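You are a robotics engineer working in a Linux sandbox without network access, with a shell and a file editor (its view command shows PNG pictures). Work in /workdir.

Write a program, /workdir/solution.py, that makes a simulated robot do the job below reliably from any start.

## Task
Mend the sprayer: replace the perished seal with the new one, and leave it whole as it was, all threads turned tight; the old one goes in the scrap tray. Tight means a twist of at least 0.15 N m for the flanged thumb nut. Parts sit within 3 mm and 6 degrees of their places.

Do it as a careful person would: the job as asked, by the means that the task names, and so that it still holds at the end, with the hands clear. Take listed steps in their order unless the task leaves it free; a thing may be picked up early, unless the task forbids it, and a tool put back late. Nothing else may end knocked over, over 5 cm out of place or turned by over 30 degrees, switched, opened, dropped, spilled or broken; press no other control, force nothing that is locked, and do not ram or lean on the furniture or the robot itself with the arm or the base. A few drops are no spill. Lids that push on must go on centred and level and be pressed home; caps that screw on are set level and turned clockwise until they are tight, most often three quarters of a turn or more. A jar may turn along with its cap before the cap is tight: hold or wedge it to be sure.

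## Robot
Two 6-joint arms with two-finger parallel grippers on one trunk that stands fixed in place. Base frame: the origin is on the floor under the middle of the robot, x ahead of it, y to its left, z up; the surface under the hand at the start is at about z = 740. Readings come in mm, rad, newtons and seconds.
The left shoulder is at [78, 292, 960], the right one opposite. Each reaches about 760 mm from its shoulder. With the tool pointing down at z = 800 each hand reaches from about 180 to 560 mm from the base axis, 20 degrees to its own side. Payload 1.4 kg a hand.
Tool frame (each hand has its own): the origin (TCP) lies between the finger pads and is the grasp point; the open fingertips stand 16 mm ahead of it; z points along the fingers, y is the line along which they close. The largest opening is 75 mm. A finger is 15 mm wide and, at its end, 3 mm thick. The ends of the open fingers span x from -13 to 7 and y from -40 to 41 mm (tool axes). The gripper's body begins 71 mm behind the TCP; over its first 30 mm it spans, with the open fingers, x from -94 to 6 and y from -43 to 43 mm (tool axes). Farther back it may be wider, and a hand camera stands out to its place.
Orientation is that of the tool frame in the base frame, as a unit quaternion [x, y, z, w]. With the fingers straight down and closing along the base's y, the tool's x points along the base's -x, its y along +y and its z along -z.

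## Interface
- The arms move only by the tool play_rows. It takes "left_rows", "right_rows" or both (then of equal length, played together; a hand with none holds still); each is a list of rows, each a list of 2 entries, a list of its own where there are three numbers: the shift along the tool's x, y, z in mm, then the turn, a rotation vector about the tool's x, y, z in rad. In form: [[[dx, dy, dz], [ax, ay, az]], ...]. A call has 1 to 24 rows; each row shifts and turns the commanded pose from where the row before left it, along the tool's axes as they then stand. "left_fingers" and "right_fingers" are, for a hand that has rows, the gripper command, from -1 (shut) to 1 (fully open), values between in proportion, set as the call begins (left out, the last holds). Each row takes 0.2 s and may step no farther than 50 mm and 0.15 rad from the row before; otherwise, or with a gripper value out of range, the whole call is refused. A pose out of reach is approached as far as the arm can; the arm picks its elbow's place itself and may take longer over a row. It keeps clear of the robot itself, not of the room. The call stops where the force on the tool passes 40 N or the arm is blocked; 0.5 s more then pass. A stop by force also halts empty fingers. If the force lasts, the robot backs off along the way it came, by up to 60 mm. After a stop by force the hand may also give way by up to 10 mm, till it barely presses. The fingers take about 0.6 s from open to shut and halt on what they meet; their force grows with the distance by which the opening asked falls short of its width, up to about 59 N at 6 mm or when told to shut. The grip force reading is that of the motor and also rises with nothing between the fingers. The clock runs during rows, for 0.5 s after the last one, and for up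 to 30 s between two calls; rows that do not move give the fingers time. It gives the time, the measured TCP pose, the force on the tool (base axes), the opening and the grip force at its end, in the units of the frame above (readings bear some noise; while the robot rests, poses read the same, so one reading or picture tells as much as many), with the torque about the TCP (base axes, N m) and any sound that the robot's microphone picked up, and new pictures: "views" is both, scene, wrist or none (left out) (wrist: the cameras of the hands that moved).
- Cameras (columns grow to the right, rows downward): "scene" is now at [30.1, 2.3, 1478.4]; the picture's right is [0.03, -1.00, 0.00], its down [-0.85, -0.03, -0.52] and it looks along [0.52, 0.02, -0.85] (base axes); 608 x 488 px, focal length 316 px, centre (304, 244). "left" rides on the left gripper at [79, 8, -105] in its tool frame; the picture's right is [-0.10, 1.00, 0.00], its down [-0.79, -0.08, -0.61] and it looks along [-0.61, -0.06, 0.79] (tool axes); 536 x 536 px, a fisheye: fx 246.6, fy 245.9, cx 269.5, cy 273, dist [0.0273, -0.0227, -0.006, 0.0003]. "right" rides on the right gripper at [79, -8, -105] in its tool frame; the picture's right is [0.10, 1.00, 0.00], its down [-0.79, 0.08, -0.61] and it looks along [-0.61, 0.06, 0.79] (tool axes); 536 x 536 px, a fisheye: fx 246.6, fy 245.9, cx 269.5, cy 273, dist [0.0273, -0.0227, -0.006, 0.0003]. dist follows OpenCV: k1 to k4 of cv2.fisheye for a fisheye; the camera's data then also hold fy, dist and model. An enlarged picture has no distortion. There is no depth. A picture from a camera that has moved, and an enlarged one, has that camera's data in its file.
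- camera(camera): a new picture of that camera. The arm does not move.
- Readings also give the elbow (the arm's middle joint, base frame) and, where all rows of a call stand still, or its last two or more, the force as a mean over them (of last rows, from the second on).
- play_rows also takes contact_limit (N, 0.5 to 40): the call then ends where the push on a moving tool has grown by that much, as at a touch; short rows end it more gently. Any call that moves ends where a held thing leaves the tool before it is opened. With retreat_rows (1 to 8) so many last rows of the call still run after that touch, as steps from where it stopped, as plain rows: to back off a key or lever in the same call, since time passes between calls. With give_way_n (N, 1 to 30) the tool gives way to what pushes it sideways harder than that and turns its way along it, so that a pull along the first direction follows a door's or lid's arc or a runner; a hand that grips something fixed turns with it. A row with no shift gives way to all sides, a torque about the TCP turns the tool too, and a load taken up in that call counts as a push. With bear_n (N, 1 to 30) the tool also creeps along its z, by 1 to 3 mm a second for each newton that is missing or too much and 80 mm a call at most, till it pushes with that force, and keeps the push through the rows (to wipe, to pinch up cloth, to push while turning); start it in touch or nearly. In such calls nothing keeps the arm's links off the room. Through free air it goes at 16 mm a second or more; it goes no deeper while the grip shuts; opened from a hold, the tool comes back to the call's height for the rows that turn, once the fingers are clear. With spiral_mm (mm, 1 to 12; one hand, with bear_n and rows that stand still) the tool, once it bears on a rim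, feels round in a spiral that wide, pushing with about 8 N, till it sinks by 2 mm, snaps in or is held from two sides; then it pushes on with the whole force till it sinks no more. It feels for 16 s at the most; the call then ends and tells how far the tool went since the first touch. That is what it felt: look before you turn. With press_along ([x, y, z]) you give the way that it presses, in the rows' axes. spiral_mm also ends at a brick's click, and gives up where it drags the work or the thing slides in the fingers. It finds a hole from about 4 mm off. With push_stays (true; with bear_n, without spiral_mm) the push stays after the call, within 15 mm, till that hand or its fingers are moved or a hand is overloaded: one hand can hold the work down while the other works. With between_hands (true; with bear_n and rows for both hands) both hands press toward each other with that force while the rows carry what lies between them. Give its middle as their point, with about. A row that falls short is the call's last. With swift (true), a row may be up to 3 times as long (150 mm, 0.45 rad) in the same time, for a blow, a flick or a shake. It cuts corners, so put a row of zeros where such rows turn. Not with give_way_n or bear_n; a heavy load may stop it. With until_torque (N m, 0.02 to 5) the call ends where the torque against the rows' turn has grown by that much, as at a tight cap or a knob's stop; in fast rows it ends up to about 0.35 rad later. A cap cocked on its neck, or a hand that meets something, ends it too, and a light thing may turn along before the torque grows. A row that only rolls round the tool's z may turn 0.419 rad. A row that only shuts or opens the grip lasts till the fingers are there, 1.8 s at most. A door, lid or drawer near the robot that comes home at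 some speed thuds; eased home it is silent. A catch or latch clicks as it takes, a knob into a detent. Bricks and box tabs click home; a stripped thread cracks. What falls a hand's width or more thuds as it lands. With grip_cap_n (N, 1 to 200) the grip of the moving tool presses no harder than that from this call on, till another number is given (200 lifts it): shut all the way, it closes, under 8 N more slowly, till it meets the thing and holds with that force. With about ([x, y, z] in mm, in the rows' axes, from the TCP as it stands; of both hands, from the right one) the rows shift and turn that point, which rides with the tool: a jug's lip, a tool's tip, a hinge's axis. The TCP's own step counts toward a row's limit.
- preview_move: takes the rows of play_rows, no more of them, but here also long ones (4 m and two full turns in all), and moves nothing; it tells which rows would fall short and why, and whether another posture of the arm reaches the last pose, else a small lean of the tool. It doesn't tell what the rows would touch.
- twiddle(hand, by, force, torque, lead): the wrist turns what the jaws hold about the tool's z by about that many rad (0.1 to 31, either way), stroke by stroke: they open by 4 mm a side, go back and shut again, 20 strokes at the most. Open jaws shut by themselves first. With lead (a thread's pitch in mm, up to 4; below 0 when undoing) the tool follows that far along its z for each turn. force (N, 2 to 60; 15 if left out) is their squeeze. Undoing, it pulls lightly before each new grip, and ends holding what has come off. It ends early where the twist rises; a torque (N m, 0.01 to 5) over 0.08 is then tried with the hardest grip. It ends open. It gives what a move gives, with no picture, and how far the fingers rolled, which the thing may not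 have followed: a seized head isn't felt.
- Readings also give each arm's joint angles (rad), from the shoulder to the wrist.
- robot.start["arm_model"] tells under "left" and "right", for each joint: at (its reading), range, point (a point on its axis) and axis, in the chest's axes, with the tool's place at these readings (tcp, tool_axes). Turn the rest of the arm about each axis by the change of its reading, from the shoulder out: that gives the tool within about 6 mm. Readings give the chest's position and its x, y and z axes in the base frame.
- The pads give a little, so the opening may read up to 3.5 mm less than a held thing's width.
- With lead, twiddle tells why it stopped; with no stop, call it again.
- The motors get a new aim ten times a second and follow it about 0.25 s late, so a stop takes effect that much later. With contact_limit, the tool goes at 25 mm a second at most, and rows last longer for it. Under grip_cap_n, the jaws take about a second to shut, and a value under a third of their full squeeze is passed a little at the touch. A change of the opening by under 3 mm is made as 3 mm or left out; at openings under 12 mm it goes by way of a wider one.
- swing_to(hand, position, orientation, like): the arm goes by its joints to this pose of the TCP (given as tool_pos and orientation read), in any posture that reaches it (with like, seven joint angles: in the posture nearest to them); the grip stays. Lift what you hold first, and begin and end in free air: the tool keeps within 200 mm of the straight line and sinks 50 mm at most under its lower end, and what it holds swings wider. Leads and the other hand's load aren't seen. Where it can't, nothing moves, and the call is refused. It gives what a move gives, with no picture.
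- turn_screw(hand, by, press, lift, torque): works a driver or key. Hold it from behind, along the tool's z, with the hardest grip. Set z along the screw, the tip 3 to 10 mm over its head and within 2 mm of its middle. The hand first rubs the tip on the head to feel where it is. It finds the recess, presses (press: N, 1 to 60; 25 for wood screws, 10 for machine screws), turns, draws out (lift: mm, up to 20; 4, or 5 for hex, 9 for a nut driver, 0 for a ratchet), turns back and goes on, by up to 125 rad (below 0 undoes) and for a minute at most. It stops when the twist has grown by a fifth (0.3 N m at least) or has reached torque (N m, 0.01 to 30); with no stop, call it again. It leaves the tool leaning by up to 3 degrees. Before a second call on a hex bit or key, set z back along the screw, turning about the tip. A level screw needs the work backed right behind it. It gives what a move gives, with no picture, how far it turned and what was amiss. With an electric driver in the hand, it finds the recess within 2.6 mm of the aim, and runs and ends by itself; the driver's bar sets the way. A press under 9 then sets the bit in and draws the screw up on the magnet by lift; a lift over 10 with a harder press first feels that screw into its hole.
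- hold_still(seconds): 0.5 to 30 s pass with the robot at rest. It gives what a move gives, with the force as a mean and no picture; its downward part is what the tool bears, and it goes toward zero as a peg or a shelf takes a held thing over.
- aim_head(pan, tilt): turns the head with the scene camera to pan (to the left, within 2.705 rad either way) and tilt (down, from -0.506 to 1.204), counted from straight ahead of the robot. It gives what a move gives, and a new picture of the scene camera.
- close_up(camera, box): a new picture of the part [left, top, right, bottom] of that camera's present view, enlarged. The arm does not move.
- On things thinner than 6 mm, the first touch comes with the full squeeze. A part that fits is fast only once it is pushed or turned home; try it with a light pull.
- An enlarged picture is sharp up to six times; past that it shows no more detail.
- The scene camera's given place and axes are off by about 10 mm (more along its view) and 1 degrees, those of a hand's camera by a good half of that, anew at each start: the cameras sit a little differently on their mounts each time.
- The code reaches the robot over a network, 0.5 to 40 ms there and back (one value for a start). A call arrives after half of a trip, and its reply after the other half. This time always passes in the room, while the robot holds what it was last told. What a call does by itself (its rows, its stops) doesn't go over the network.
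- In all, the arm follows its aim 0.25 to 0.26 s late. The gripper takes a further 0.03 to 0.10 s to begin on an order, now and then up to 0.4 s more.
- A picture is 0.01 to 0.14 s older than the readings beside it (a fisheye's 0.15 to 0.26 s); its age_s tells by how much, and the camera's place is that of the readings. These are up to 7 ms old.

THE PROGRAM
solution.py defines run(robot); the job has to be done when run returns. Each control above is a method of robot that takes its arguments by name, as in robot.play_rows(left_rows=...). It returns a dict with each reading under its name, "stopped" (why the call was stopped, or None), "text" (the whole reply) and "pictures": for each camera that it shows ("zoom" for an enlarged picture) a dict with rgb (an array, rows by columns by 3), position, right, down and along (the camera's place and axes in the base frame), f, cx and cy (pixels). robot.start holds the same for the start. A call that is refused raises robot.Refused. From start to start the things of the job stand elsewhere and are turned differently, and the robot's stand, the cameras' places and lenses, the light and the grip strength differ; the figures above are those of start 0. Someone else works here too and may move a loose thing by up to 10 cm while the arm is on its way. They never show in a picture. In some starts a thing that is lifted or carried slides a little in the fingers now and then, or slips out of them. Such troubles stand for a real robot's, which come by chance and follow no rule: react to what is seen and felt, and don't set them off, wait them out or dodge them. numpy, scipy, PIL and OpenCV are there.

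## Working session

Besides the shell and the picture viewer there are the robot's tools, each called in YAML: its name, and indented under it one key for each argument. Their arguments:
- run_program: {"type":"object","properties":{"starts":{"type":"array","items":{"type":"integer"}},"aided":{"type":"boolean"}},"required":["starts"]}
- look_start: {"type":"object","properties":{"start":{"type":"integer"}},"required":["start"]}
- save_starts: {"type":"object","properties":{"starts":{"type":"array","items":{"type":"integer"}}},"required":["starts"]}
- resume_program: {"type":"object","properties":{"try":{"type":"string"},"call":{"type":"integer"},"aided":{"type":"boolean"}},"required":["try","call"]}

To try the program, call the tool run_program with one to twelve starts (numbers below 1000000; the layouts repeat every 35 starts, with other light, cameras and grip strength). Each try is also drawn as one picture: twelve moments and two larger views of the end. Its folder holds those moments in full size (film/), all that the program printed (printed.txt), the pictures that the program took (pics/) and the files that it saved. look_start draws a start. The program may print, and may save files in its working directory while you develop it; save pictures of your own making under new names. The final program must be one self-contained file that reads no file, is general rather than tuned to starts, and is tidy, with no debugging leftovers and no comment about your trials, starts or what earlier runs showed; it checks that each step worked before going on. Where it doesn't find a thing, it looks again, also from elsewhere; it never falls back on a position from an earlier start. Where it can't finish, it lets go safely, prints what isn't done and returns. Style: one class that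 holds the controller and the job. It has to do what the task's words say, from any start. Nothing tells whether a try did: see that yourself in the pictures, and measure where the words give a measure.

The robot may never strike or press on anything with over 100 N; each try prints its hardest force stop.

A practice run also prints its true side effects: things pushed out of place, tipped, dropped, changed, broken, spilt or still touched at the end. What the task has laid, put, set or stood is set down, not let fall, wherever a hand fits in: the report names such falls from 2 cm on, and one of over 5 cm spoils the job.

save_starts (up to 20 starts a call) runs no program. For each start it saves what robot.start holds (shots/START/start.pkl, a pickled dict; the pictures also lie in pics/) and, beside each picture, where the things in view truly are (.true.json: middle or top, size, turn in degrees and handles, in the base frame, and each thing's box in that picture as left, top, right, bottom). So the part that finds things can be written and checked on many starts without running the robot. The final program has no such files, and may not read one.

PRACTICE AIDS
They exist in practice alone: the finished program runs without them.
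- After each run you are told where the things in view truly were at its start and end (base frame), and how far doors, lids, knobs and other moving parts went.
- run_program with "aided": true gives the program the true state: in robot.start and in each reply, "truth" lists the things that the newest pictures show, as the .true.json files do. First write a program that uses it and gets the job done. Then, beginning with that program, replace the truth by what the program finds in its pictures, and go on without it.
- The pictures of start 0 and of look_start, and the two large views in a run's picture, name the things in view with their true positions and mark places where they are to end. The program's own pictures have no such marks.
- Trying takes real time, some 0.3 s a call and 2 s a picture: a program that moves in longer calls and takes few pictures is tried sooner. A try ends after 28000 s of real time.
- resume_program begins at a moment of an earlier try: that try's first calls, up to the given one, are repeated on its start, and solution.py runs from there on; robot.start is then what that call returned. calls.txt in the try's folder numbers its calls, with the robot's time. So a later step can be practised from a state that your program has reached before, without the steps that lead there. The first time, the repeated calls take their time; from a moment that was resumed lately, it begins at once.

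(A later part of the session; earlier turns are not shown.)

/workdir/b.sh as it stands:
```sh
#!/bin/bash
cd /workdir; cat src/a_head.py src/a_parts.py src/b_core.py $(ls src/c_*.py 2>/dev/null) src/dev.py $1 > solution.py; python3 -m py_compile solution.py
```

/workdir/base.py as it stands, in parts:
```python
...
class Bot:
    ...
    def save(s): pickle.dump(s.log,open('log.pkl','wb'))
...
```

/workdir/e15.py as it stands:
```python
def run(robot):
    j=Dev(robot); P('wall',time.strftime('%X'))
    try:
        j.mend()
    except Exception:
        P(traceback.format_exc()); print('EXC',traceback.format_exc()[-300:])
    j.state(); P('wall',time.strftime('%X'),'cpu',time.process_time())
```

run_program:
  starts: [350,1054,2035,3017,4033,5017,6034,7018,8035,9015,10009,11011]

```text
start 350: the program ran to its end; ended at 959 s after 626 calls; force stops 0; side effects: none; picture: runs/040_start350/film.png
truly, at the start (base frame, mm): new seal middle [433.0, 291.0, 753.0], turned -33.0 degrees; gauze strainer middle [465.0, 111.0, 838.0], turned -90.0 degrees; bumper ring middle [465.0, 111.0, 859.0], turned -90.0 degrees; flanged thumb nut middle [465.0, 111.0, 874.0], turned -90.0 degrees; scrap tray top [465.0, -210.0, 744.0], turned 67.0 degrees; yellow spares board middle [420.0, 322.0, 744.0], turned -91.0 degrees; spray valve stand middle [465.0, 90.0, 809.0], turned -90.0 degrees; scrap tray middle [465.0, -210.0, 755.0], turned -113.0 degrees
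truly, at the end (base frame, mm): new seal middle [465.0, 111.0, 827.0], turned -57.0 degrees; gauze strainer middle [465.0, 111.0, 838.0], turned -90.0 degrees; spray face middle [465.0, 112.0, 854.0], turned -82.0 degrees; bumper ring middle [466.0, 112.0, 859.0], turned -102.0 degrees; flanged thumb nut middle [465.0, 111.0, 874.0], turned 126.0 degrees; perished seal middle [464.0, -213.0, 749.0], turned 158.0 degrees; scrap tray top [465.0, -210.0, 744.0], turned 67.0 degrees; yellow spares board middle [420.0, 322.0, 744.0], turned -91.0 degrees; green water glass middle [502.0, -584.0, 784.0], turned 90.0 degrees; scrap tray middle [465.0, -210.0, 755.0], turned -113.0 degrees; red coffee beaker middle [502.0, -664.0, 782.0], turned 90.0 degrees; wash jet middle [552.0, 600.0, 763.0], turned 90.0 degrees; red coffee beaker middle [600.0, -584.0, 782.0], turned 90.0 degrees; spray valve stand middle [465.0, 90.0, 809.0], turned -90.0 degrees; drive jet middle [552.0, 660.0, 763.0], turned 90.0 degrees; wash jet middle [614.0, 600.0, 763.0], turned 90.0 degrees
The sprayer is mended and the old seal lies in the scrap tray.

start 1054: the program ran to its end; ended at 616 s after 579 calls; force stops 0; side effects: none; picture: runs/040_start1054/film.png
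truly, at the start (base frame, mm): new seal middle [405.0, 295.0, 753.0], turned 142.0 degrees; gauze strainer middle [365.0, 11.0, 838.0], turned -90.0 degrees; spray face middle [365.0, 11.0, 854.0], turned -90.0 degrees; bumper ring middle [365.0, 11.0, 859.0], turned -90.0 degrees; flanged thumb nut middle [365.0, 11.0, 874.0], turned -90.0 degrees; perished seal middle [365.0, 11.0, 827.0], turned -90.0 degrees; scrap tray top [320.0, -251.0, 744.0], turned 113.0 degrees; spray valve stand middle [365.0, -10.0, 809.0], turned -90.0 degrees; scrap tray middle [320.0, -251.0, 755.0], turned -67.0 degrees; yellow spares board middle [369.0, 273.0, 744.0], turned -93.0 degrees; leaflet middle [613.0, -74.0, 873.0], turned -78.0 degrees
truly, at the end (base frame, mm): new seal middle [365.0, 10.0, 827.0], turned 96.0 degrees; gauze strainer middle [365.0, 11.0, 838.0], turned -88.0 degrees; spray face middle [365.0, 11.0, 854.0], turned -88.0 degrees; bumper ring middle [196.0, -206.0, 745.0], turned -119.0 degrees; flanged thumb nut middle [265.0, -76.0, 750.0], turned -146.0 degrees; perished seal middle [318.0, -254.0, 749.0], turned -125.0 degrees; scrap tray top [320.0, -251.0, 744.0], turned 113.0 degrees; scrap tray middle [320.0, -251.0, 755.0], turned -67.0 degrees; wash jet middle [452.0, 500.0, 763.0], turned 90.0 degrees; drive jet middle [452.0, 560.0, 763.0], turned 90.0 degrees; yellow spares board middle [369.0, 272.0, 744.0], turned -93.0 degrees; green water glass middle [402.0, -684.0, 784.0], turned 90.0 degrees; wash jet middle [514.0, 500.0, 763.0], turned 90.0 degrees; drive jet middle [514.0, 560.0, 763.0], turned 90.0 degrees; red coffee beaker middle [500.0, -684.0, 782.0], turned 90.0 degrees; blue jet board middle [545.0, 530.0, 749.0],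 turned -90.0 degrees
Stopped: a place is out of the left arm's reach. Not done: fit the ring, fit the nut.

start 2035: the program ran to its end; ended at 872 s after 563 calls; force stops 0; side effects: none; picture: runs/040_start2035/film.png
truly, at the start (base frame, mm): new seal middle [440.0, 220.0, 753.0], turned 159.0 degrees; bumper ring middle [465.0, -39.0, 859.0], turned -90.0 degrees; flanged thumb nut middle [465.0, -39.0, 874.0], turned -90.0 degrees; scrap tray top [412.0, -303.0, 744.0], turned 62.0 degrees; spray valve stand middle [465.0, -60.0, 809.0], turned -90.0 degrees; scrap tray middle [412.0, -303.0, 755.0], turned -118.0 degrees; yellow spares board middle [395.0, 222.0, 744.0], turned -108.0 degrees
truly, at the end (base frame, mm): new seal middle [465.0, -39.0, 827.0], turned 130.0 degrees; gauze strainer middle [465.0, -39.0, 838.0], turned -91.0 degrees; spray face middle [466.0, -39.0, 854.0], turned -90.0 degrees; bumper ring middle [466.0, -39.0, 859.0], turned -85.0 degrees; flanged thumb nut middle [465.0, -39.0, 874.0], turned -171.0 degrees; perished seal middle [410.0, -304.0, 749.0], turned -124.0 degrees; scrap tray top [412.0, -303.0, 744.0], turned 62.0 degrees; scrap tray middle [412.0, -303.0, 755.0], turned -118.0 degrees; yellow spares board middle [395.0, 222.0, 744.0], turned -108.0 degrees; wash jet middle [552.0, 450.0, 763.0], turned 90.0 degrees; drive jet middle [552.0, 510.0, 763.0], turned 90.0 degrees; wash jet middle [614.0, 450.0, 763.0], turned 90.0 degrees; drive jet middle [614.0, 510.0, 763.0], turned 90.0 degrees; green water glass middle [502.0, -734.0, 784.0], turned 90.0 degrees; blue jet board middle [645.0, 480.0, 749.0], turned -90.0 degrees
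The sprayer is mended and the old seal lies in the scrap tray.

start 3017: the program ran to its end; ended at 1087 s after 723 calls; force stops 0; side effects: none; picture: runs/040_start3017/film.png
truly, at the start (base frame, mm): new seal middle [451.0, 212.0, 753.0], turned -106.0 degrees; gauze strainer middle [465.0, -39.0, 838.0], turned -90.0 degrees; spray face middle [465.0, -39.0, 854.0], turned -90.0 degrees; bumper ring middle [465.0, -39.0, 859.0], turned -90.0 degrees; flanged thumb nut middle [465.0, -39.0, 874.0], turned -90.0 degrees; perished seal middle [465.0, -39.0, 827.0], turned -90.0 degrees; scrap tray top [474.0, -358.0, 744.0], turned 51.0 degrees; spray valve stand middle [465.0, -60.0, 809.0], turned -90.0 degrees; yellow spares board middle [448.0, 211.0, 744.0], turned -91.0 degrees; scrap tray middle [474.0, -358.0, 755.0], turned -129.0 degrees
truly, at the end (base frame, mm): new seal middle [465.0, -38.0, 827.0], turned -135.0 degrees; gauze strainer middle [465.0, -39.0, 838.0], turned -91.0 degrees; spray face middle [466.0, -39.0, 854.0], turned -102.0 degrees; bumper ring middle [466.0, -38.0, 859.0], turned -91.0 degrees; flanged thumb nut middle [465.0, -39.0, 874.0], turned 178.0 degrees; perished seal middle [475.0, -359.0, 749.0], turned -132.0 degrees; scrap tray top [474.0, -358.0, 744.0], turned 51.0 degrees; scrap tray middle [474.0, -358.0, 755.0], turned -129.0 degrees; wash jet middle [552.0, 450.0, 763.0], turned 90.0 degrees; yellow spares board middle [448.0, 211.0, 744.0], turned -91.0 degrees; drive jet middle [552.0, 510.0, 763.0], turned 90.0 degrees; wash jet middle [614.0, 450.0, 763.0], turned 90.0 degrees; drive jet middle [614.0, 510.0, 763.0], turned 90.0 degrees
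The sprayer is mended and the old seal lies in the scrap tray.

start 4033: the program ran to its end; ended at 1046 s after 596 calls; force stops 0; side effects: none; picture: runs/040_start4033/film.png
truly, at the start (base frame, mm): new seal middle [443.0, 201.0, 753.0], turned -48.0 degrees; gauze strainer middle [415.0, -39.0, 838.0], turned -90.0 degrees; spray face middle [415.0, -39.0, 854.0], turned -90.0 degrees; bumper ring middle [415.0, -39.0, 859.0], turned -90.0 degrees; flanged thumb nut middle [415.0, -39.0, 874.0], turned -90.0 degrees; perished seal middle [415.0, -39.0, 827.0], turned -90.0 degrees; scrap tray top [383.0, -355.0, 744.0], turned 71.0 degrees; spray valve stand middle [415.0, -60.0, 809.0], turned -90.0 degrees; yellow spares board middle [417.0, 219.0, 744.0], turned -108.0 degrees; scrap tray middle [383.0, -355.0, 755.0], turned -109.0 degrees
truly, at the end (base frame, mm): new seal middle [415.0, -38.0, 827.0], turned -77.0 degrees; gauze strainer middle [415.0, -39.0, 838.0], turned -90.0 degrees; spray face middle [416.0, -39.0, 854.0], turned -90.0 degrees; bumper ring middle [416.0, -39.0, 859.0], turned -88.0 degrees; flanged thumb nut middle [415.0, -39.0, 874.0], turned 86.0 degrees; perished seal middle [380.0, -359.0, 749.0], turned -137.0 degrees; scrap tray top [383.0, -355.0, 744.0], turned 71.0 degrees; scrap tray middle [383.0, -355.0, 755.0], turned -109.0 degrees; wash jet middle [502.0, 450.0, 763.0], turned 90.0 degrees; drive jet middle [502.0, 510.0, 763.0], turned 90.0 degrees; yellow spares board middle [417.0, 219.0, 744.0], turned -108.0 degrees; wash jet middle [564.0, 450.0, 763.0], turned 90.0 degrees; drive jet middle [564.0, 510.0, 763.0], turned 90.0 degrees; green water glass middle [452.0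, -734.0, 784.0], turned 90.0 degrees; blue jet board middle [595.0, 480.0, 749.0], turned -90.0 degrees; wash jet middle [626.0, 450.0, 763.0], turned 90.0 degrees
The sprayer is mended and the old seal lies in the scrap tray.

start 5017: the program ran to its end; ended at 966 s after 571 calls; force stops 0; side effects: none; picture: runs/040_start5017/film.png
truly, at the start (base frame, mm): new seal middle [402.0, 313.0, 753.0], turned 33.0 degrees; gauze strainer middle [415.0, 61.0, 838.0], turned -90.0 degrees; spray face middle [415.0, 61.0, 854.0], turned -90.0 degrees; bumper ring middle [415.0, 61.0, 859.0], turned -90.0 degrees; flanged thumb nut middle [415.0, 61.0, 874.0], turned -90.0 degrees; perished seal middle [415.0, 61.0, 827.0], turned -90.0 degrees; scrap tray top [399.0, -181.0, 744.0], turned 75.0 degrees; spray valve stand middle [415.0, 40.0, 809.0], turned -90.0 degrees; scrap tray middle [399.0, -181.0, 755.0], turned -105.0 degrees; yellow spares board middle [381.0, 286.0, 744.0], turned -83.0 degrees
truly, at the end (base frame, mm): new seal middle [415.0, 61.0, 827.0], turned -14.0 degrees; gauze strainer middle [415.0, 62.0, 838.0], turned -89.0 degrees; spray face middle [415.0, 62.0, 854.0], turned -84.0 degrees; bumper ring middle [415.0, 63.0, 859.0], turned -86.0 degrees; flanged thumb nut middle [415.0, 61.0, 874.0], turned -99.0 degrees; perished seal middle [400.0, -183.0, 749.0], turned -117.0 degrees; scrap tray top [399.0, -181.0, 744.0], turned 75.0 degrees; yellow spares board middle [381.0, 286.0, 744.0], turned -83.0 degrees; wash jet middle [502.0, 550.0, 763.0], turned 90.0 degrees; green water glass middle [452.0, -634.0, 784.0], turned 90.0 degrees; scrap tray middle [399.0, -181.0, 755.0], turned -105.0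 degrees; drive jet middle [502.0, 610.0, 763.0], turned 90.0 degrees; wash jet middle [564.0, 550.0, 763.0], turned 90.0 degrees; red coffee beaker middle [452.0, -714.0, 782.0], turned 90.0 degrees; red coffee beaker middle [550.0, -634.0, 782.0], turned 90.0 degrees; drive jet middle [564.0, 610.0, 763.0], turned 90.0 degrees
The sprayer is mended and the old seal lies in the scrap tray.

start 6034: the program ran to its end; ended at 840 s after 588 calls; force stops 0; side effects: none; picture: runs/040_start6034/film.png
truly, at the start (base frame, mm): new seal middle [362.0, 316.0, 753.0], turned -51.0 degrees; gauze strainer middle [365.0, 111.0, 838.0], turned -90.0 degrees; spray face middle [365.0, 111.0, 854.0], turned -90.0 degrees; bumper ring middle [365.0, 111.0, 859.0], turned -90.0 degrees; flanged thumb nut middle [365.0, 111.0, 874.0], turned -90.0 degrees; perished seal middle [365.0, 111.0, 827.0], turned -90.0 degrees; scrap tray top [370.0, -119.0, 744.0], turned 98.0 degrees; scrap tray middle [370.0, -119.0, 755.0], turned -82.0 degrees; spray valve stand middle [365.0, 90.0, 809.0], turned -90.0 degrees; green water glass middle [402.0, -584.0, 784.0], turned 90.0 degrees; yellow spares board middle [364.0, 380.0, 744.0], turned -93.0 degrees; red coffee beaker middle [500.0, -584.0, 782.0], turned 90.0 degrees; amber water glass middle [598.0, -584.0, 781.0], turned 90.0 degrees; red coffee beaker middle [402.0, -664.0, 782.0], turned 90.0 degrees; white drip tray middle [500.0, -664.0, 746.0], turned -90.0 degrees; leaflet middle [659.0, 42.0, 873.0], turned -81.0 degrees
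truly, at the end (base frame, mm): new seal middle [365.0, 111.0, 827.0], turned -77.0 degrees; gauze strainer middle [365.0, 111.0, 838.0], turned -90.0 degrees; spray face middle [365.0, 112.0, 854.0], turned -90.0 degrees; bumper ring middle [365.0, 111.0, 859.0], turned -132.0 degrees; flanged thumb nut middle [365.0, 111.0, 874.0], turned 176.0 degrees; perished seal middle [372.0, -123.0, 749.0], turned -111.0 degrees; scrap tray top [370.0, -120.0, 744.0], turned 98.0 degrees; yellow spares board middle [364.0, 380.0, 744.0], turned -93.0 degrees; green water glass middle [402.0, -584.0, 784.0], turned 90.0 degrees; red coffee beaker middle [500.0, -584.0, 782.0], turned 90.0 degrees; red coffee beaker middle [402.0, -664.0, 782.0], turned 90.0 degrees; wash jet middle [514.0, 600.0, 763.0], turned 90.0 degrees; scrap tray middle [370.0, -120.0, 755.0], turned -82.0 degrees; spray valve stand middle [365.0, 90.0, 809.0], turned -90.0 degrees; amber water glass middle [598.0, -584.0, 781.0], turned 90.0 degrees; white drip tray middle [500.0, -664.0, 746.0], turned -90.0 degrees
The sprayer is mended and the old seal lies in the scrap tray.

start 7018: the program ran to its end; ended at 872 s after 563 calls; force stops 0; side effects: none; picture: runs/040_start7018/film.png
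truly, at the start (base frame, mm): new seal middle [308.0, 279.0, 753.0], turned 21.0 degrees; gauze strainer middle [365.0, 61.0, 838.0], turned -90.0 degrees; spray face middle [365.0, 61.0, 854.0], turned -90.0 degrees; bumper ring middle [365.0, 61.0, 859.0], turned -90.0 degrees; flanged thumb nut middle [365.0, 61.0, 874.0], turned -90.0 degrees; perished seal middle [365.0, 61.0, 827.0], turned -90.0 degrees; scrap tray top [382.0, -224.0, 744.0], turned 62.0 degrees; spray valve stand middle [365.0, 40.0, 809.0], turned -90.0 degrees; yellow spares board middle [315.0, 321.0, 744.0], turned -93.0 degrees; scrap tray middle [382.0, -224.0, 755.0], turned -118.0 degrees; leaflet middle [666.0, 22.0, 873.0], turned -82.0 degrees
truly, at the end (base frame, mm): new seal middle [364.0, 61.0, 827.0], turned -13.0 degrees; gauze strainer middle [365.0, 61.0, 838.0], turned -135.0 degrees; spray face middle [365.0, 61.0, 854.0], turned -89.0 degrees; bumper ring middle [366.0, 60.0, 859.0], turned -93.0 degrees; flanged thumb nut middle [365.0, 61.0, 874.0], turned -55.0 degrees; perished seal middle [380.0, -226.0, 749.0], turned -127.0 degrees; scrap tray top [382.0, -225.0, 744.0], turned 62.0 degrees; yellow spares board middle [315.0, 321.0, 744.0], turned -93.0 degrees; wash jet middle [452.0, 550.0, 763.0], turned 90.0 degrees; scrap tray middle [382.0, -225.0, 755.0], turned -118.0 degrees; green water glass middle [402.0, -634.0, 784.0], turned 90.0 degrees; drive jet middle [452.0, 610.0, 763.0], turned 90.0 degrees; wash jet middle [514.0, 550.0, 763.0], turned 90.0 degrees; red coffee beaker middle [500.0, -634.0, 782.0], turned 90.0 degrees; drive jet middle [514.0, 610.0, 763.0], turned 90.0 degrees; red coffee beaker middle [402.0, -714.0, 782.0], turned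 90.0 degrees
The sprayer is mended and the old seal lies in the scrap tray.

start 8035: the program ran to its end; ended at 1008 s after 618 calls; force stops 0; side effects: none; picture: runs/040_start8035/film.png
truly, at the start (base frame, mm): new seal middle [402.0, 301.0, 753.0], turned -174.0 degrees; bumper ring middle [465.0, 61.0, 859.0], turned -90.0 degrees; flanged thumb nut middle [465.0, 61.0, 874.0], turned -90.0 degrees; scrap tray top [415.0, -247.0, 744.0], turned 56.0 degrees; spray valve stand middle [465.0, 40.0, 809.0], turned -90.0 degrees; yellow spares board middle [435.0, 334.0, 744.0], turned -111.0 degrees; scrap tray middle [415.0, -247.0, 755.0], turned -124.0 degrees
truly, at the end (base frame, mm): new seal middle [465.0, 61.0, 827.0], turned 154.0 degrees; gauze strainer middle [465.0, 61.0, 838.0], turned -89.0 degrees; spray face middle [466.0, 61.0, 854.0], turned 168.0 degrees; bumper ring middle [466.0, 61.0, 859.0], turned -88.0 degrees; flanged thumb nut middle [465.0, 61.0, 874.0], turned -5.0 degrees; perished seal middle [415.0, -247.0, 749.0], turned -124.0 degrees; scrap tray top [415.0, -247.0, 744.0], turned 56.0 degrees; yellow spares board middle [435.0, 334.0, 744.0], turned -111.0 degrees; scrap tray middle [415.0, -247.0, 755.0], turned -124.0 degrees; green water glass middle [502.0, -634.0, 784.0], turned 90.0 degrees; wash jet middle [552.0, 550.0, 763.0], turned 90.0 degrees; drive jet middle [552.0, 610.0, 763.0], turned 90.0 degrees; red coffee beaker middle [502.0, -714.0, 782.0], turned 90.0 degrees; wash jet middle [614.0, 550.0, 763.0], turned 90.0 degrees; red coffee beaker middle [600.0, -634.0, 782.0], turned 90.0 degrees
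The sprayer is mended and the old seal lies in the scrap tray.

start 9015: the program ran to its end; ended at 986 s after 622 calls; force stops 0; side effects: none; picture: runs/040_start9015/film.png
truly, at the start (base frame, mm): new seal middle [402.0, 301.0, 753.0], turned -174.0 degrees; gauze strainer middle [465.0, 61.0, 838.0], turned -90.0 degrees; spray face middle [465.0, 61.0, 854.0], turned -90.0 degrees; bumper ring middle [465.0, 61.0, 859.0], turned -90.0 degrees; flanged thumb nut middle [465.0, 61.0, 874.0], turned -90.0 degrees; perished seal middle [465.0, 61.0, 827.0], turned -90.0 degrees; scrap tray top [415.0, -247.0, 744.0], turned 56.0 degrees; spray valve stand middle [465.0, 40.0, 809.0], turned -90.0 degrees; yellow spares board middle [435.0, 334.0, 744.0], turned -111.0 degrees; scrap tray middle [415.0, -247.0, 755.0], turned -124.0 degrees
truly, at the end (base frame, mm): new seal middle [465.0, 61.0, 827.0], turned 155.0 degrees; gauze strainer middle [465.0, 61.0, 838.0], turned -88.0 degrees; spray face middle [465.0, 61.0, 854.0], turned -82.0 degrees; bumper ring middle [464.0, 62.0, 859.0], turned -53.0 degrees; flanged thumb nut middle [465.0, 61.0, 874.0], turned -50.0 degrees; perished seal middle [411.0, -246.0, 749.0], turned -123.0 degrees; scrap tray top [416.0, -245.0, 744.0], turned 56.0 degrees; yellow spares board middle [435.0, 334.0, 744.0], turned -111.0 degrees; scrap tray middle [416.0, -245.0, 755.0], turned -124.0 degrees; green water glass middle [502.0, -634.0, 784.0], turned 90.0 degrees; wash jet middle [552.0, 550.0, 763.0], turned 90.0 degrees; drive jet middle [552.0, 610.0, 763.0], turned 90.0 degrees; red coffee beaker middle [502.0, -714.0, 782.0], turned 90.0 degrees; red coffee beaker middle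 [600.0, -634.0, 782.0], turned 90.0 degrees; wash jet middle [614.0, 550.0, 763.0], turned 90.0 degrees
The sprayer is mended and the old seal lies in the scrap tray.

start 10009: the program ran to its end; ended at 1000 s after 603 calls; force stops 0; side effects: none; picture: runs/040_start10009/film.png
truly, at the start (base frame, mm): new seal middle [481.0, 434.0, 753.0], turned -15.0 degrees; gauze strainer middle [465.0, 161.0, 838.0], turned -90.0 degrees; spray face middle [465.0, 161.0, 854.0], turned -90.0 degrees; bumper ring middle [465.0, 161.0, 859.0], turned -90.0 degrees; flanged thumb nut middle [465.0, 161.0, 874.0], turned -90.0 degrees; perished seal middle [465.0, 161.0, 827.0], turned -90.0 degrees; scrap tray top [488.0, -154.0, 744.0], turned 75.0 degrees; scrap tray middle [488.0, -154.0, 755.0], turned -105.0 degrees; green water glass middle [502.0, -534.0, 784.0], turned 90.0 degrees; spray valve stand middle [465.0, 140.0, 809.0], turned -90.0 degrees; red coffee beaker middle [600.0, -534.0, 782.0], turned 90.0 degrees; red coffee beaker middle [502.0, -614.0, 782.0], turned 90.0 degrees; yellow spares board middle [475.0, 416.0, 744.0], turned -101.0 degrees; amber water glass middle [698.0, -534.0, 781.0], turned 90.0 degrees; white drip tray middle [600.0, -614.0, 746.0], turned -90.0 degrees
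truly, at the end (base frame, mm): new seal middle [464.0, 161.0, 827.0], turned -60.0 degrees; gauze strainer middle [465.0, 162.0, 838.0], turned -92.0 degrees; spray face middle [465.0, 162.0, 854.0], turned -102.0 degrees; bumper ring middle [465.0, 162.0, 859.0], turned -91.0 degrees; flanged thumb nut middle [465.0, 161.0, 874.0], turned -22.0 degrees; perished seal middle [488.0, -156.0, 749.0], turned 144.0 degrees; scrap tray top [488.0, -154.0, 744.0], turned 75.0 degrees; yellow spares board middle [475.0, 416.0, 744.0], turned -101.0 degrees; green water glass middle [502.0, -534.0, 784.0], turned 90.0 degrees; red coffee beaker middle [502.0, -614.0, 782.0], turned 90.0 degrees; spray valve stand middle [465.0, 140.0, 809.0], turned -90.0 degrees; red coffee beaker middle [600.0, -534.0, 782.0], turned 90.0 degrees; scrap tray middle [488.0, -154.0, 755.0], turned -105.0 degrees; wash jet middle [552.0, 650.0, 763.0], turned 90.0 degrees
The sprayer is mended and the old seal lies in the scrap tray.

start 11011: the program ran to its end; ended at 973 s after 628 calls; force stops 0; side effects: none; picture: runs/040_start11011/film.png
truly, at the start (base frame, mm): new seal middle [471.0, 315.0, 753.0], turned -175.0 degrees; gauze strainer middle [515.0, 61.0, 838.0], turned -90.0 degrees; spray face middle [515.0, 61.0, 854.0], turned -90.0 degrees; bumper ring middle [515.0, 61.0, 859.0], turned -90.0 degrees; flanged thumb nut middle [515.0, 61.0, 874.0], turned -90.0 degrees; perished seal middle [515.0, 61.0, 827.0], turned -90.0 degrees; scrap tray top [490.0, -218.0, 744.0], turned 90.0 degrees; spray valve stand middle [515.0, 40.0, 809.0], turned -90.0 degrees; scrap tray middle [490.0, -218.0, 755.0], turned -90.0 degrees; yellow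 spares board middle [462.0, 321.0, 744.0], turned -94.0 degrees
truly, at the end (base frame, mm): new seal middle [515.0, 61.0, 827.0], turned 155.0 degrees; gauze strainer middle [514.0, 61.0, 838.0], turned -90.0 degrees; spray face middle [515.0, 61.0, 854.0], turned -104.0 degrees; bumper ring middle [514.0, 62.0, 859.0], turned -97.0 degrees; flanged thumb nut middle [515.0, 61.0, 874.0], turned -122.0 degrees; perished seal middle [491.0, -218.0, 749.0], turned -130.0 degrees; scrap tray top [490.0, -218.0, 744.0], turned 90.0 degrees; yellow spares board middle [462.0, 321.0, 744.0], turned -94.0 degrees; scrap tray middle [490.0, -218.0, 755.0], turned -90.0 degrees; green water glass middle [552.0, -634.0, 784.0], turned 90.0 degrees; wash jet middle [602.0, 550.0, 763.0], turned 90.0 degrees; drive jet middle [602.0, 610.0, 763.0], turned 90.0 degrees
The sprayer is mended and the old seal lies in the scrap tray.
```

View /workdir/runs/040_start1054/film.png

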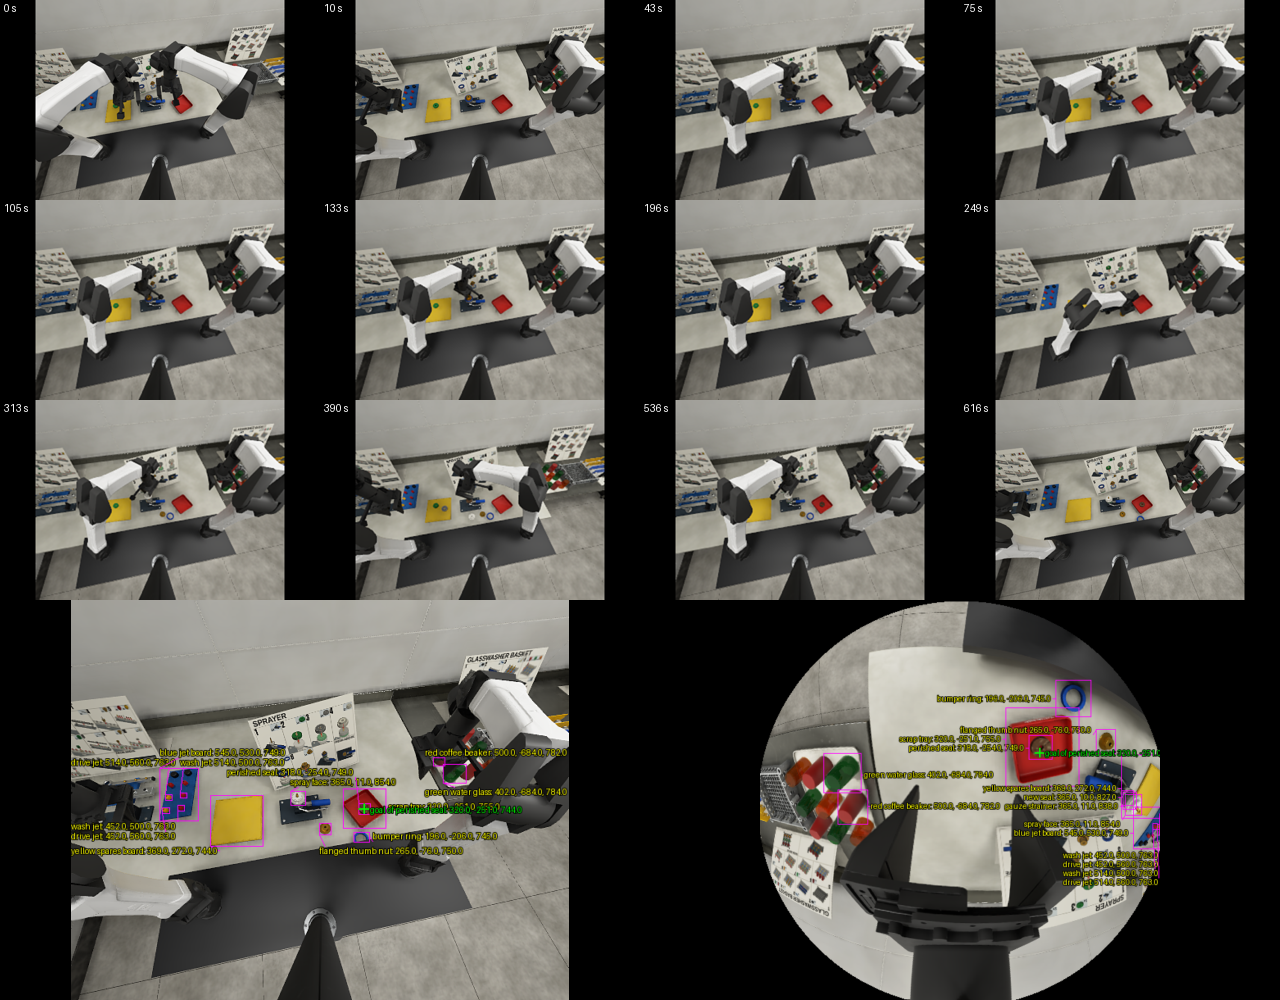

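```bash
cd /workdir; ls runs/040_start1054 runs/040_start1054/pics | tail -70 | tr '\n' ' '; awk '{print $1,$2,$4}' runs/040_start1054/calls.txt | tail -210 | uniq -c -f2 | tr -s ' ' | tr '\n' ';'
```

```text
304_zoom.json 304_zoom.png 311_left.json 311_left.png 312_zoom.json 312_zoom.png 320_left.json 320_left.png 321_zoom.json 321_zoom.png 324_left.json 324_left.png 325_zoom.json 325_zoom.png 330_left.json 330_left.png 331_zoom.json 331_zoom.png 351_left.json 351_left.png 352_zoom.json 352_zoom.png 357_left.json 357_left.png 358_zoom.json 358_zoom.png 364_left.json 364_left.png 365_zoom.json 365_zoom.png 368_left.json 368_left.png 369_zoom.json 369_zoom.png 374_left.json 374_left.png 375_zoom.json 375_zoom.png 395_left.json 395_left.png 396_zoom.json 396_zoom.png 401_left.json 401_left.png 402_zoom.json 402_zoom.png 410_left.json 410_left.png 411_zoom.json 411_zoom.png 415_left.json 415_left.png 416_zoom.json 416_zoom.png 421_left.json 421_left.png 422_zoom.json 422_zoom.png 436_left.json 436_left.png 437_zoom.json 437_zoom.png 443_left.json 443_left.png 444_zoom.json 444_zoom.png 606_right.json 606_right.png 607_zoom.json 607_zoom.png  1 370 531.3 camera; 1 371 531.3 close_up; 1 372 531.7 preview_move; 1 373 536.3 play_rows; 1 374 536.3 camera; 1 375 536.3 close_up; 4 376 543.6 play_rows; 1 380 545.8 camera; 1 381 545.8 close_up; 13 382 547.2 play_rows; 1 395 560.1 camera; 1 396 560.1 close_up; 1 397 561.3 preview_move; 1 398 562.4 play_rows; 1 399 562.5 preview_move; 1 400 567.4 play_rows; 1 401 567.4 camera; 1 402 567.4 close_up; 36 403 570.5 preview_move; 3 439 576.8 play_rows; 3 442 579.9 preview_move; 6 445 584.9 play_rows; 1 451 591.8 preview_move; 1 452 596.7 play_rows; 107 453 596.8 preview_move; 1 560 600.0 play_rows; 1 561 600.0 preview_move; 1 562 604.2 play_rows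; 1 563 604.2 camera; 1 564 604.2 close_up; 7 565 607.3 preview_move; 1 572 611.8 play_rows; 3 573 611.8 preview_move; 4 576 613.4 play_rows;
```

```bash
cd /workdir && ./b.sh e15.py; python3 - <<'EOF'
from PIL import Image
import numpy as np
ims=[np.array(Image.open(f'/workdir/runs/040_start1054/pics/{n}.png').convert('RGB').resize((536,536))) for n in ('443_left','444_zoom','606_right','607_zoom')]
Image.fromarray(np.hstack(ims)).save('/tmp/a.png')
EOF
```

```text
(no output)
```

View /tmp/a.png

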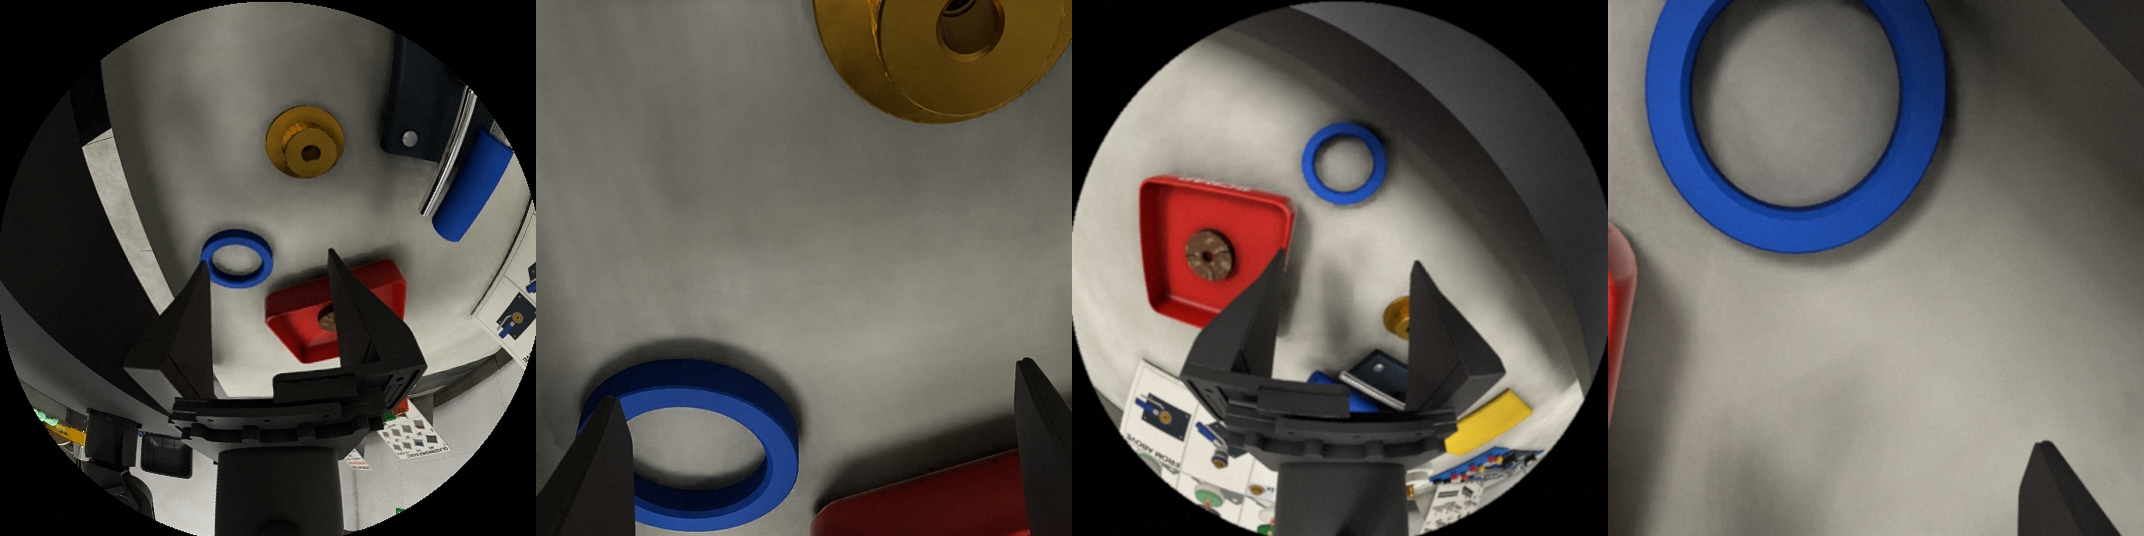

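run_program:
  starts: [1054]
  aided: true

```text
start 1054: the program ran to its end; ended at 920 s after 689 calls; force stops 0; side effects: none; picture: runs/041_start1054/film.png
truly, at the start (base frame, mm): new seal middle [405.0, 295.0, 753.0], turned 142.0 degrees; gauze strainer middle [365.0, 11.0, 838.0], turned -90.0 degrees; spray face middle [365.0, 11.0, 854.0], turned -90.0 degrees; bumper ring middle [365.0, 11.0, 859.0], turned -90.0 degrees; flanged thumb nut middle [365.0, 11.0, 874.0], turned -90.0 degrees; perished seal middle [365.0, 11.0, 827.0], turned -90.0 degrees; scrap tray top [320.0, -251.0, 744.0], turned 113.0 degrees; spray valve stand middle [365.0, -10.0, 809.0], turned -90.0 degrees; scrap tray middle [320.0, -251.0, 755.0], turned -67.0 degrees; yellow spares board middle [369.0, 273.0, 744.0], turned -93.0 degrees; leaflet middle [613.0, -74.0, 873.0], turned -78.0 degrees
truly, at the end (base frame, mm): new seal middle [365.0, 11.0, 827.0], turned 91.0 degrees; gauze strainer middle [364.0, 11.0, 838.0], turned 40.0 degrees; spray face middle [364.0, 11.0, 854.0], turned -88.0 degrees; bumper ring middle [364.0, 11.0, 859.0], turned -73.0 degrees; flanged thumb nut middle [365.0, 11.0, 874.0], turned 177.0 degrees; perished seal middle [318.0, -253.0, 749.0], turned -124.0 degrees; scrap tray top [320.0, -251.0, 744.0], turned 113.0 degrees; yellow spares board middle [369.0, 273.0, 744.0], turned -93.0 degrees; scrap tray middle [320.0, -251.0, 755.0], turned -67.0 degrees; wash jet middle [452.0, 500.0, 763.0], turned 90.0 degrees; drive jet middle [452.0, 560.0, 763.0], turned 90.0 degrees; wash jet middle [514.0, 500.0, 763.0], turned 90.0 degrees; green water glass middle [402.0, -684.0, 784.0], turned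 90.0 degrees; drive jet middle [514.0, 560.0, 763.0], turned 90.0 degrees; blue jet board middle [545.0, 530.0, 749.0], turned -90.0 degrees; wash jet middle [576.0, 500.0, 763.0], turned 90.0 degrees
The sprayer is mended and the old seal lies in the scrap tray.
```

```bash
cd /workdir && awk '/mount_part face/{f=1} f{print} /mount_part ring/{f=0}' runs/041_start1054/dbg.txt | cut -c1-200; grep -a "set_down\|spot\|choose" runs/041_start1054/dbg.txt; sed -n 395,452p runs/040_start1054/calls.txt | uniq -c -f3; tail -3 runs/040_start1054/calls.txt; cat plan.py
```

```text
[345-385 t553.0] mount_part face -> True
state st0385_mount_part.pkl at call 385
choose left 0.18 [-2.13  0.87] -0.73 stem [363.91  12.06 740.  ]
[385-404 t553.0] take_lying left ring 0.18 . -> False
[404-423 t553.0] take_lying left ring 0.3 . -> False
  SHORT 435 ["right hand out of reach, approached as far as the arm can: row 3 (row 3: the arm would meet the robot's body; short by 9.0 mm and 0.0 rad)"]
  SHORT 437 ["right hand out of reach, approached as far as the arm can: row 2 (row 2: the arm would meet the robot's body; short by 3.0 mm and 0.0 rad)"]
  SHORT 439 ["right hand out of reach, approached as far as the arm can: row 2 (row 2: the arm would meet the robot's body; short by 9.0 mm and 0.0 rad)"]
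state st0440_mount_part.pkl at call 440
choose left 0.18 [-2.13  0.87] -0.73 stem [363.91  12.06 740.  ]
[443-462 t581.6] take_lying left ring 0.18 . -> False
[462-481 t581.6] take_lying left ring 0.3 . -> False
[481-499 t581.6] take_lying right ring 0.3 . -> False
   [508] fit ring q0.99 (array([-139.87,   34.01,   -1.36]), array([ 0.36, -0.15])) guess [-140.1    34.91    4.  ] true [0.0, 0.0, 154.0] tilt 0 yaw -90.0
[514 t599.9] fingers 0 25 l [-138.84   33.16   17.83] lag [ 1.  6.  1. -2.  2.  0.] F [0.1, -0.4, 2.6] T [0.04, -0.03, -0.01] w 32.2 21.2
   [517] fit ring q0.90 (array([-120.9 ,   33.73,   41.45]), array([ 0.55, -1.55])) guess [-120.65   34.23   39.91] true [-121.0, 34.0, 41.0] tilt 180 yaw -47.0
[499-517 t602.6] take_lying left ring 0.0 . -> True
[523-529 t615.3] lower left . . -> -2.3
[520-531 t618.4] set_down left [-10.0, 220.0, 8.0] -0.2 -> True
   [533] fit ring q0.99 (array([-10.52, 219.86,   5.63]), array([ 0.42, -0.82])) guess [-10.17 220.01   8.  ] true [-10.0, 219.0, 8.0] tilt 180 yaw -39.0
   [538] fit ring q0.97 (array([ -9.57, 220.59,   4.31]), array([ 0.43, -0.96])) guess [-10.52 219.86   5.63] true [-10.0, 219.0, 8.0] tilt 180 yaw -39.0
[542 t628.7] fingers 0 25 l [-10.09 221.02  24.29] lag [  1. -12.   1.  -2.   4.  -1.] F [2.4, -0.3, 0.9] T [0.01, 0.0, -0.01] w 33.2 16.8
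   [545] fit ring q0.91 (array([ -9.73, 220.41,  26.99]), array([-0.82, -0.89])) guess [-10.72 220.17  25.8 ] true [-9.0, 219.0, 29.0] tilt 178 yaw -43.0
[533-545 t630.5] take_lying left ring 0.18 . -> True
[443-545 t630.5] fetch ring left 0.18 -> None
   [549] fit ring q0.93 (array([ -0.23,   1.52, 159.42]), array([ 0.29, -0.24])) guess [  0.06   1.55 159.42] true [0.0, 1.0, 159.0] tilt 179 yaw -73.0
   [549] stand l True n1 q0.85 [ 0.43 -0.3   0.28 -0.08 -0.08 -0.01] trim [ 1.54  0.76 -0.47]
   [553] fit ring q0.92 (array([  0.28,   0.67, 129.09]), array([ 1.  , -0.61])) guess [  0.21   0.8  129.1 ] true [0.0, 1.0, 128.0] tilt 179 yaw -73.0
   [553] stand l True n1 q0.83 [-0.92  0.84 -0.57  0.04  0.08  0.02] trim [ 0.47  1.24 -0.79]
[545-562 t649.6] thread_on -> True
[562-566 t653.3] lower left . -> 0.3
[545-566 t653.3] put_on ring -> None
   [570] fit ring q0.94 (array([  0.06,   0.  , 113.48]), array([-0.1 , -0.09])) guess [  0.   0. 114.] true [-1.0, 0.0, 114.0] tilt 180 yaw -73.0
   [570] stand l True n1 q0.83 [ 0.09  0.05  0.68 -0.08 -0.08 -0.06] trim [ 0.86  1.48 -0.34]
[566-570 t655.7] sight_on_stem ring -> [-0.1, 0.0, 114.1]
[566-570 t655.7] seated ring -> True
[440-570 t655.7] mount_part ring -> True
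[8-8 t8.1] spot . new seal [60.0, 240.0, 4.0] . . -> [40.3, 281.3, 4.0]
[10-10 t8.1] spot . tray [60.0, -240.0, 4.0] . . -> [-43.0, -260.3, 0.0]
choose left 0.18 [-2.14  0.86] -0.74 stem [363.91  12.06 740.  ]
choose left 0.18 [-2.14  0.86] -0.74 stem [363.91  12.06 740.  ]
[115-124 t252.0] set_down left [-100.0, -100.0, 0.0] -1.82 -> True
choose left 0.18 [-2.14  0.86] -0.74 stem [363.91  12.06 740.  ]
[150-150 t276.0] spot . ring [-104.39, 32.85, 4.0] . -> [-140.1, 34.9, 4.0]
choose left 0.18 [-2.14  0.86] -0.74 stem [363.91  12.06 740.  ]
[170-179 t310.6] set_down left [0.0, 210.0, 8.0] -0.24 -> True
choose left 0.18 [-2.14  0.86] -0.74 stem [363.91  12.06 740.  ]
[198-207 t351.6] set_down left [-40.0, 280.0, 8.0] 1.34 -> True
choose right 0.18 [-0.79  2.11] 0.81 stem [363.91  12.06 740.  ]
choose right 0.18 [-0.79  2.11] 0.81 stem [363.91  12.06 740.  ]
[254-254 t410.1] spot . tray [-42.99, -260.25, 0.0] . -> [-49.5, -265.0, 0.0]
[254-262 t419.2] set_down right [-49.52, -264.98, 4.0] 0.21 -> True
choose left 0.18 [-2.13  0.87] -0.73 stem [363.91  12.06 740.  ]
choose left 0.18 [-2.13  0.87] -0.73 stem [363.91  12.06 740.  ]
choose left 0.18 [-2.14  0.86] -0.74 stem [363.91  12.06 740.  ]
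choose left 0.18 [-2.13  0.87] -0.73 stem [363.91  12.06 740.  ]
choose left 0.18 [-2.13  0.87] -0.73 stem [363.91  12.06 740.  ]
[520-531 t618.4] set_down left [-10.0, 220.0, 8.0] -0.2 -> True
choose left 0.18 [-2.13  0.87] -0.73 stem [363.91  12.06 740.  ]
      1 395 560.1 s camera
      1 396 560.1 s close_up
      1 397 561.3 s preview_move
      1 398 562.4 s play_rows
      1 399 562.5 s preview_move
      1 400 567.4 s play_rows
      1 401 567.4 s camera
      1 402 567.4 s close_up
     36 403 570.5 s preview_move
      3 439 576.8 s play_rows
      3 442 579.9 s preview_move
      6 445 584.9 s play_rows
      1 451 591.8 s preview_move
      1 452 596.7 s play_rows
577 614.3 s play_rows
578 615.3 s play_rows
579 616.0 s play_rows
from off import *
import io
class Plan(SprayerJob):
    def __init__(s,n,rng):
        super().__init__(Fake(n)); s.robot.Refused=KeyError
        s.tr={t['name']:t for t in json.load(open(glob.glob(f'shots/{n}/pics/*scene.true.json')[0]))['things'] if 'centre' in t}
        c=s.tr['spray valve stand']['centre']; s.S=np.array([c[0]+rng.normal(0,8),c[1]+21+rng.normal(0,8),740.]); s.S0=np.array([c[0],c[1]+21,740.])
        s.q={h:SprayerJob.joints(s,h) for h in HANDS}; s.now=dict(s.now); s.log=[]; s.prev=0; s.worst=(99,''); s.rng=rng; s.rows=0
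    def joints(s,h): return s.q[h] if hasattr(s,'q') else SprayerJob.joints(s,h)
    def body(s,h,T):
        p=s.apply(T,s.hull(h,s.now[h+"_grip_width"])); return ((p[:,0]+s.S[0]<172)&(p[:,2]<103)).any()
    def clear_of_body(s,h,*g): s.prev+=1; return not any(s.body(h,T) for T in g)
    def follow(s,h,path,free=True,**o):
        for g in path:
            s.q[h],miss=s.solve(h,g,s.q[h]); s.rows+=1
            if miss>30: raise Unfinished(f'reach {h} {g[:3,3]} {[f.name for f in traceback.extract_stack()][-6:-1]}')
            if miss>3: s.log.append(f'miss {miss:.0f} {g[:3,3]}')
            if s.body(h,g): s.log.append(f'body {g[:3,3]}')
            pts=s.apply(g,s.hull(h,s.now[h+'_grip_width']))
            if np.linalg.norm(g[:2,3])>25:
                near=[k for k,p in s.lying.items() if np.linalg.norm(p[:2,3]-g[:2,3])<25]
                c=s.clearance(pts,near)
                if c<s.worst[0]: s.worst=(round(c),str(g[:3,3].round()))
        s.aim[h]=s.q[h]; return True
    def fingers(s,h,o,force=None): s.now[h+'_grip_width']=o; return o
    def grip(s,h,name,hard=False): s.now[h+'_grip_width']=PARTS[name]['grip'][1]; return True
    def look(s,c): return {}
    def observe(s,*a): return [{},{}]
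    def find_stand(s): s.room=s.pose(at=-s.S); s.base={h:s.room for h in HANDS}; return True
    def find_fingers(s,h): return True
    def sight_stand(s,h,v):
        if len(s.sightings[h])<3: s.sightings[h].append(0)
        return True
    def sight_held(s,h,v): return True
    def thing(s,nm,z):
        t=s.tr[nm]; return s.pose(np.radians(t['yaw'])*UP,np.r_[np.array(t['centre'][:2])-s.S0[:2],z])
    def search(s,name,near,wrong=()):
        if name=='tray': return s.thing('scrap tray',0)
        return s.pose(at=(s.thing('new seal',8) if 'new seal' in s.tr else s.thing('yellow spares board',8))[:3,3])
    def spot(s,v,name,*a): return s.lying[name]
    def fit_part(s,v,name,g,*a,**k): return s.lying[name]
    def sight_on_stem(s,name):
        h=s.hand; p=PARTS[name]; s.use(h); s.release(h,name); s.travel(h,s.over_stem(p['seat']+p['height']+22)); return s.pose(at=p['seat']*UP)
    def bare_places(s,v):
        g=np.array([(x,y,0.) for x in np.arange(-190,92,10) for y in np.arange(-290,382,10) if x+s.S0[0]>(218 if s.S0[0]<400 else 245)+38])
        b=np.abs(s.apply(s.inverse(s.thing('yellow spares board',0)),g)[:,:2]).max(1); g[b<55,2]=8
        return [p for p in g[(b<55)|(b>145)] if s.clearance(p[None])>46]
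    def lower(s,h,goal,beyond=9): s.move(h,goal); return 0.
    def set_down(s,h,at,hd):
        s.log.append(f'{s.held[h][0][:3]}:{h[0]}{at.astype(int).tolist()}'); return super().set_down(h,at,hd)
    def unscrew(s,z):
        s.move(s.hand,s.over_stem(z+7)); s.grip(s.hand,"nut"); assert s.lift_off("nut",z,10)
    def screw_on(s): return True
    def put_on(s,name): s.log.append(f'{name[:3]}^{s.hand[0]}{s.lean}'); super().put_on(name)
    def take_off(s,name): s.log.append(f'v{s.hand[0]}{s.lean}'); super().take_off(name)
    def let_go(s): s.log.append('FAIL')
if __name__=='__main__':
    for n in map(int,sys.argv[2:]):
        t=time.process_time(); j=Plan(n,np.random.default_rng(n+100*int(sys.argv[1]))); o=sys.stdout; sys.stdout=io.StringIO()
        try: j.mend()
        finally: out=sys.stdout.getvalue(); sys.stdout=o
        print(n,j.S0[:2],j.hand[0],j.lean,'ho',j.handover,'prev',j.prev,'clear',j.worst,'%.0fs'%(time.process_time()-t),' '.join(j.log)[:400],out.strip()[:200] if 'Stopped' in out else '',flush=True)
```

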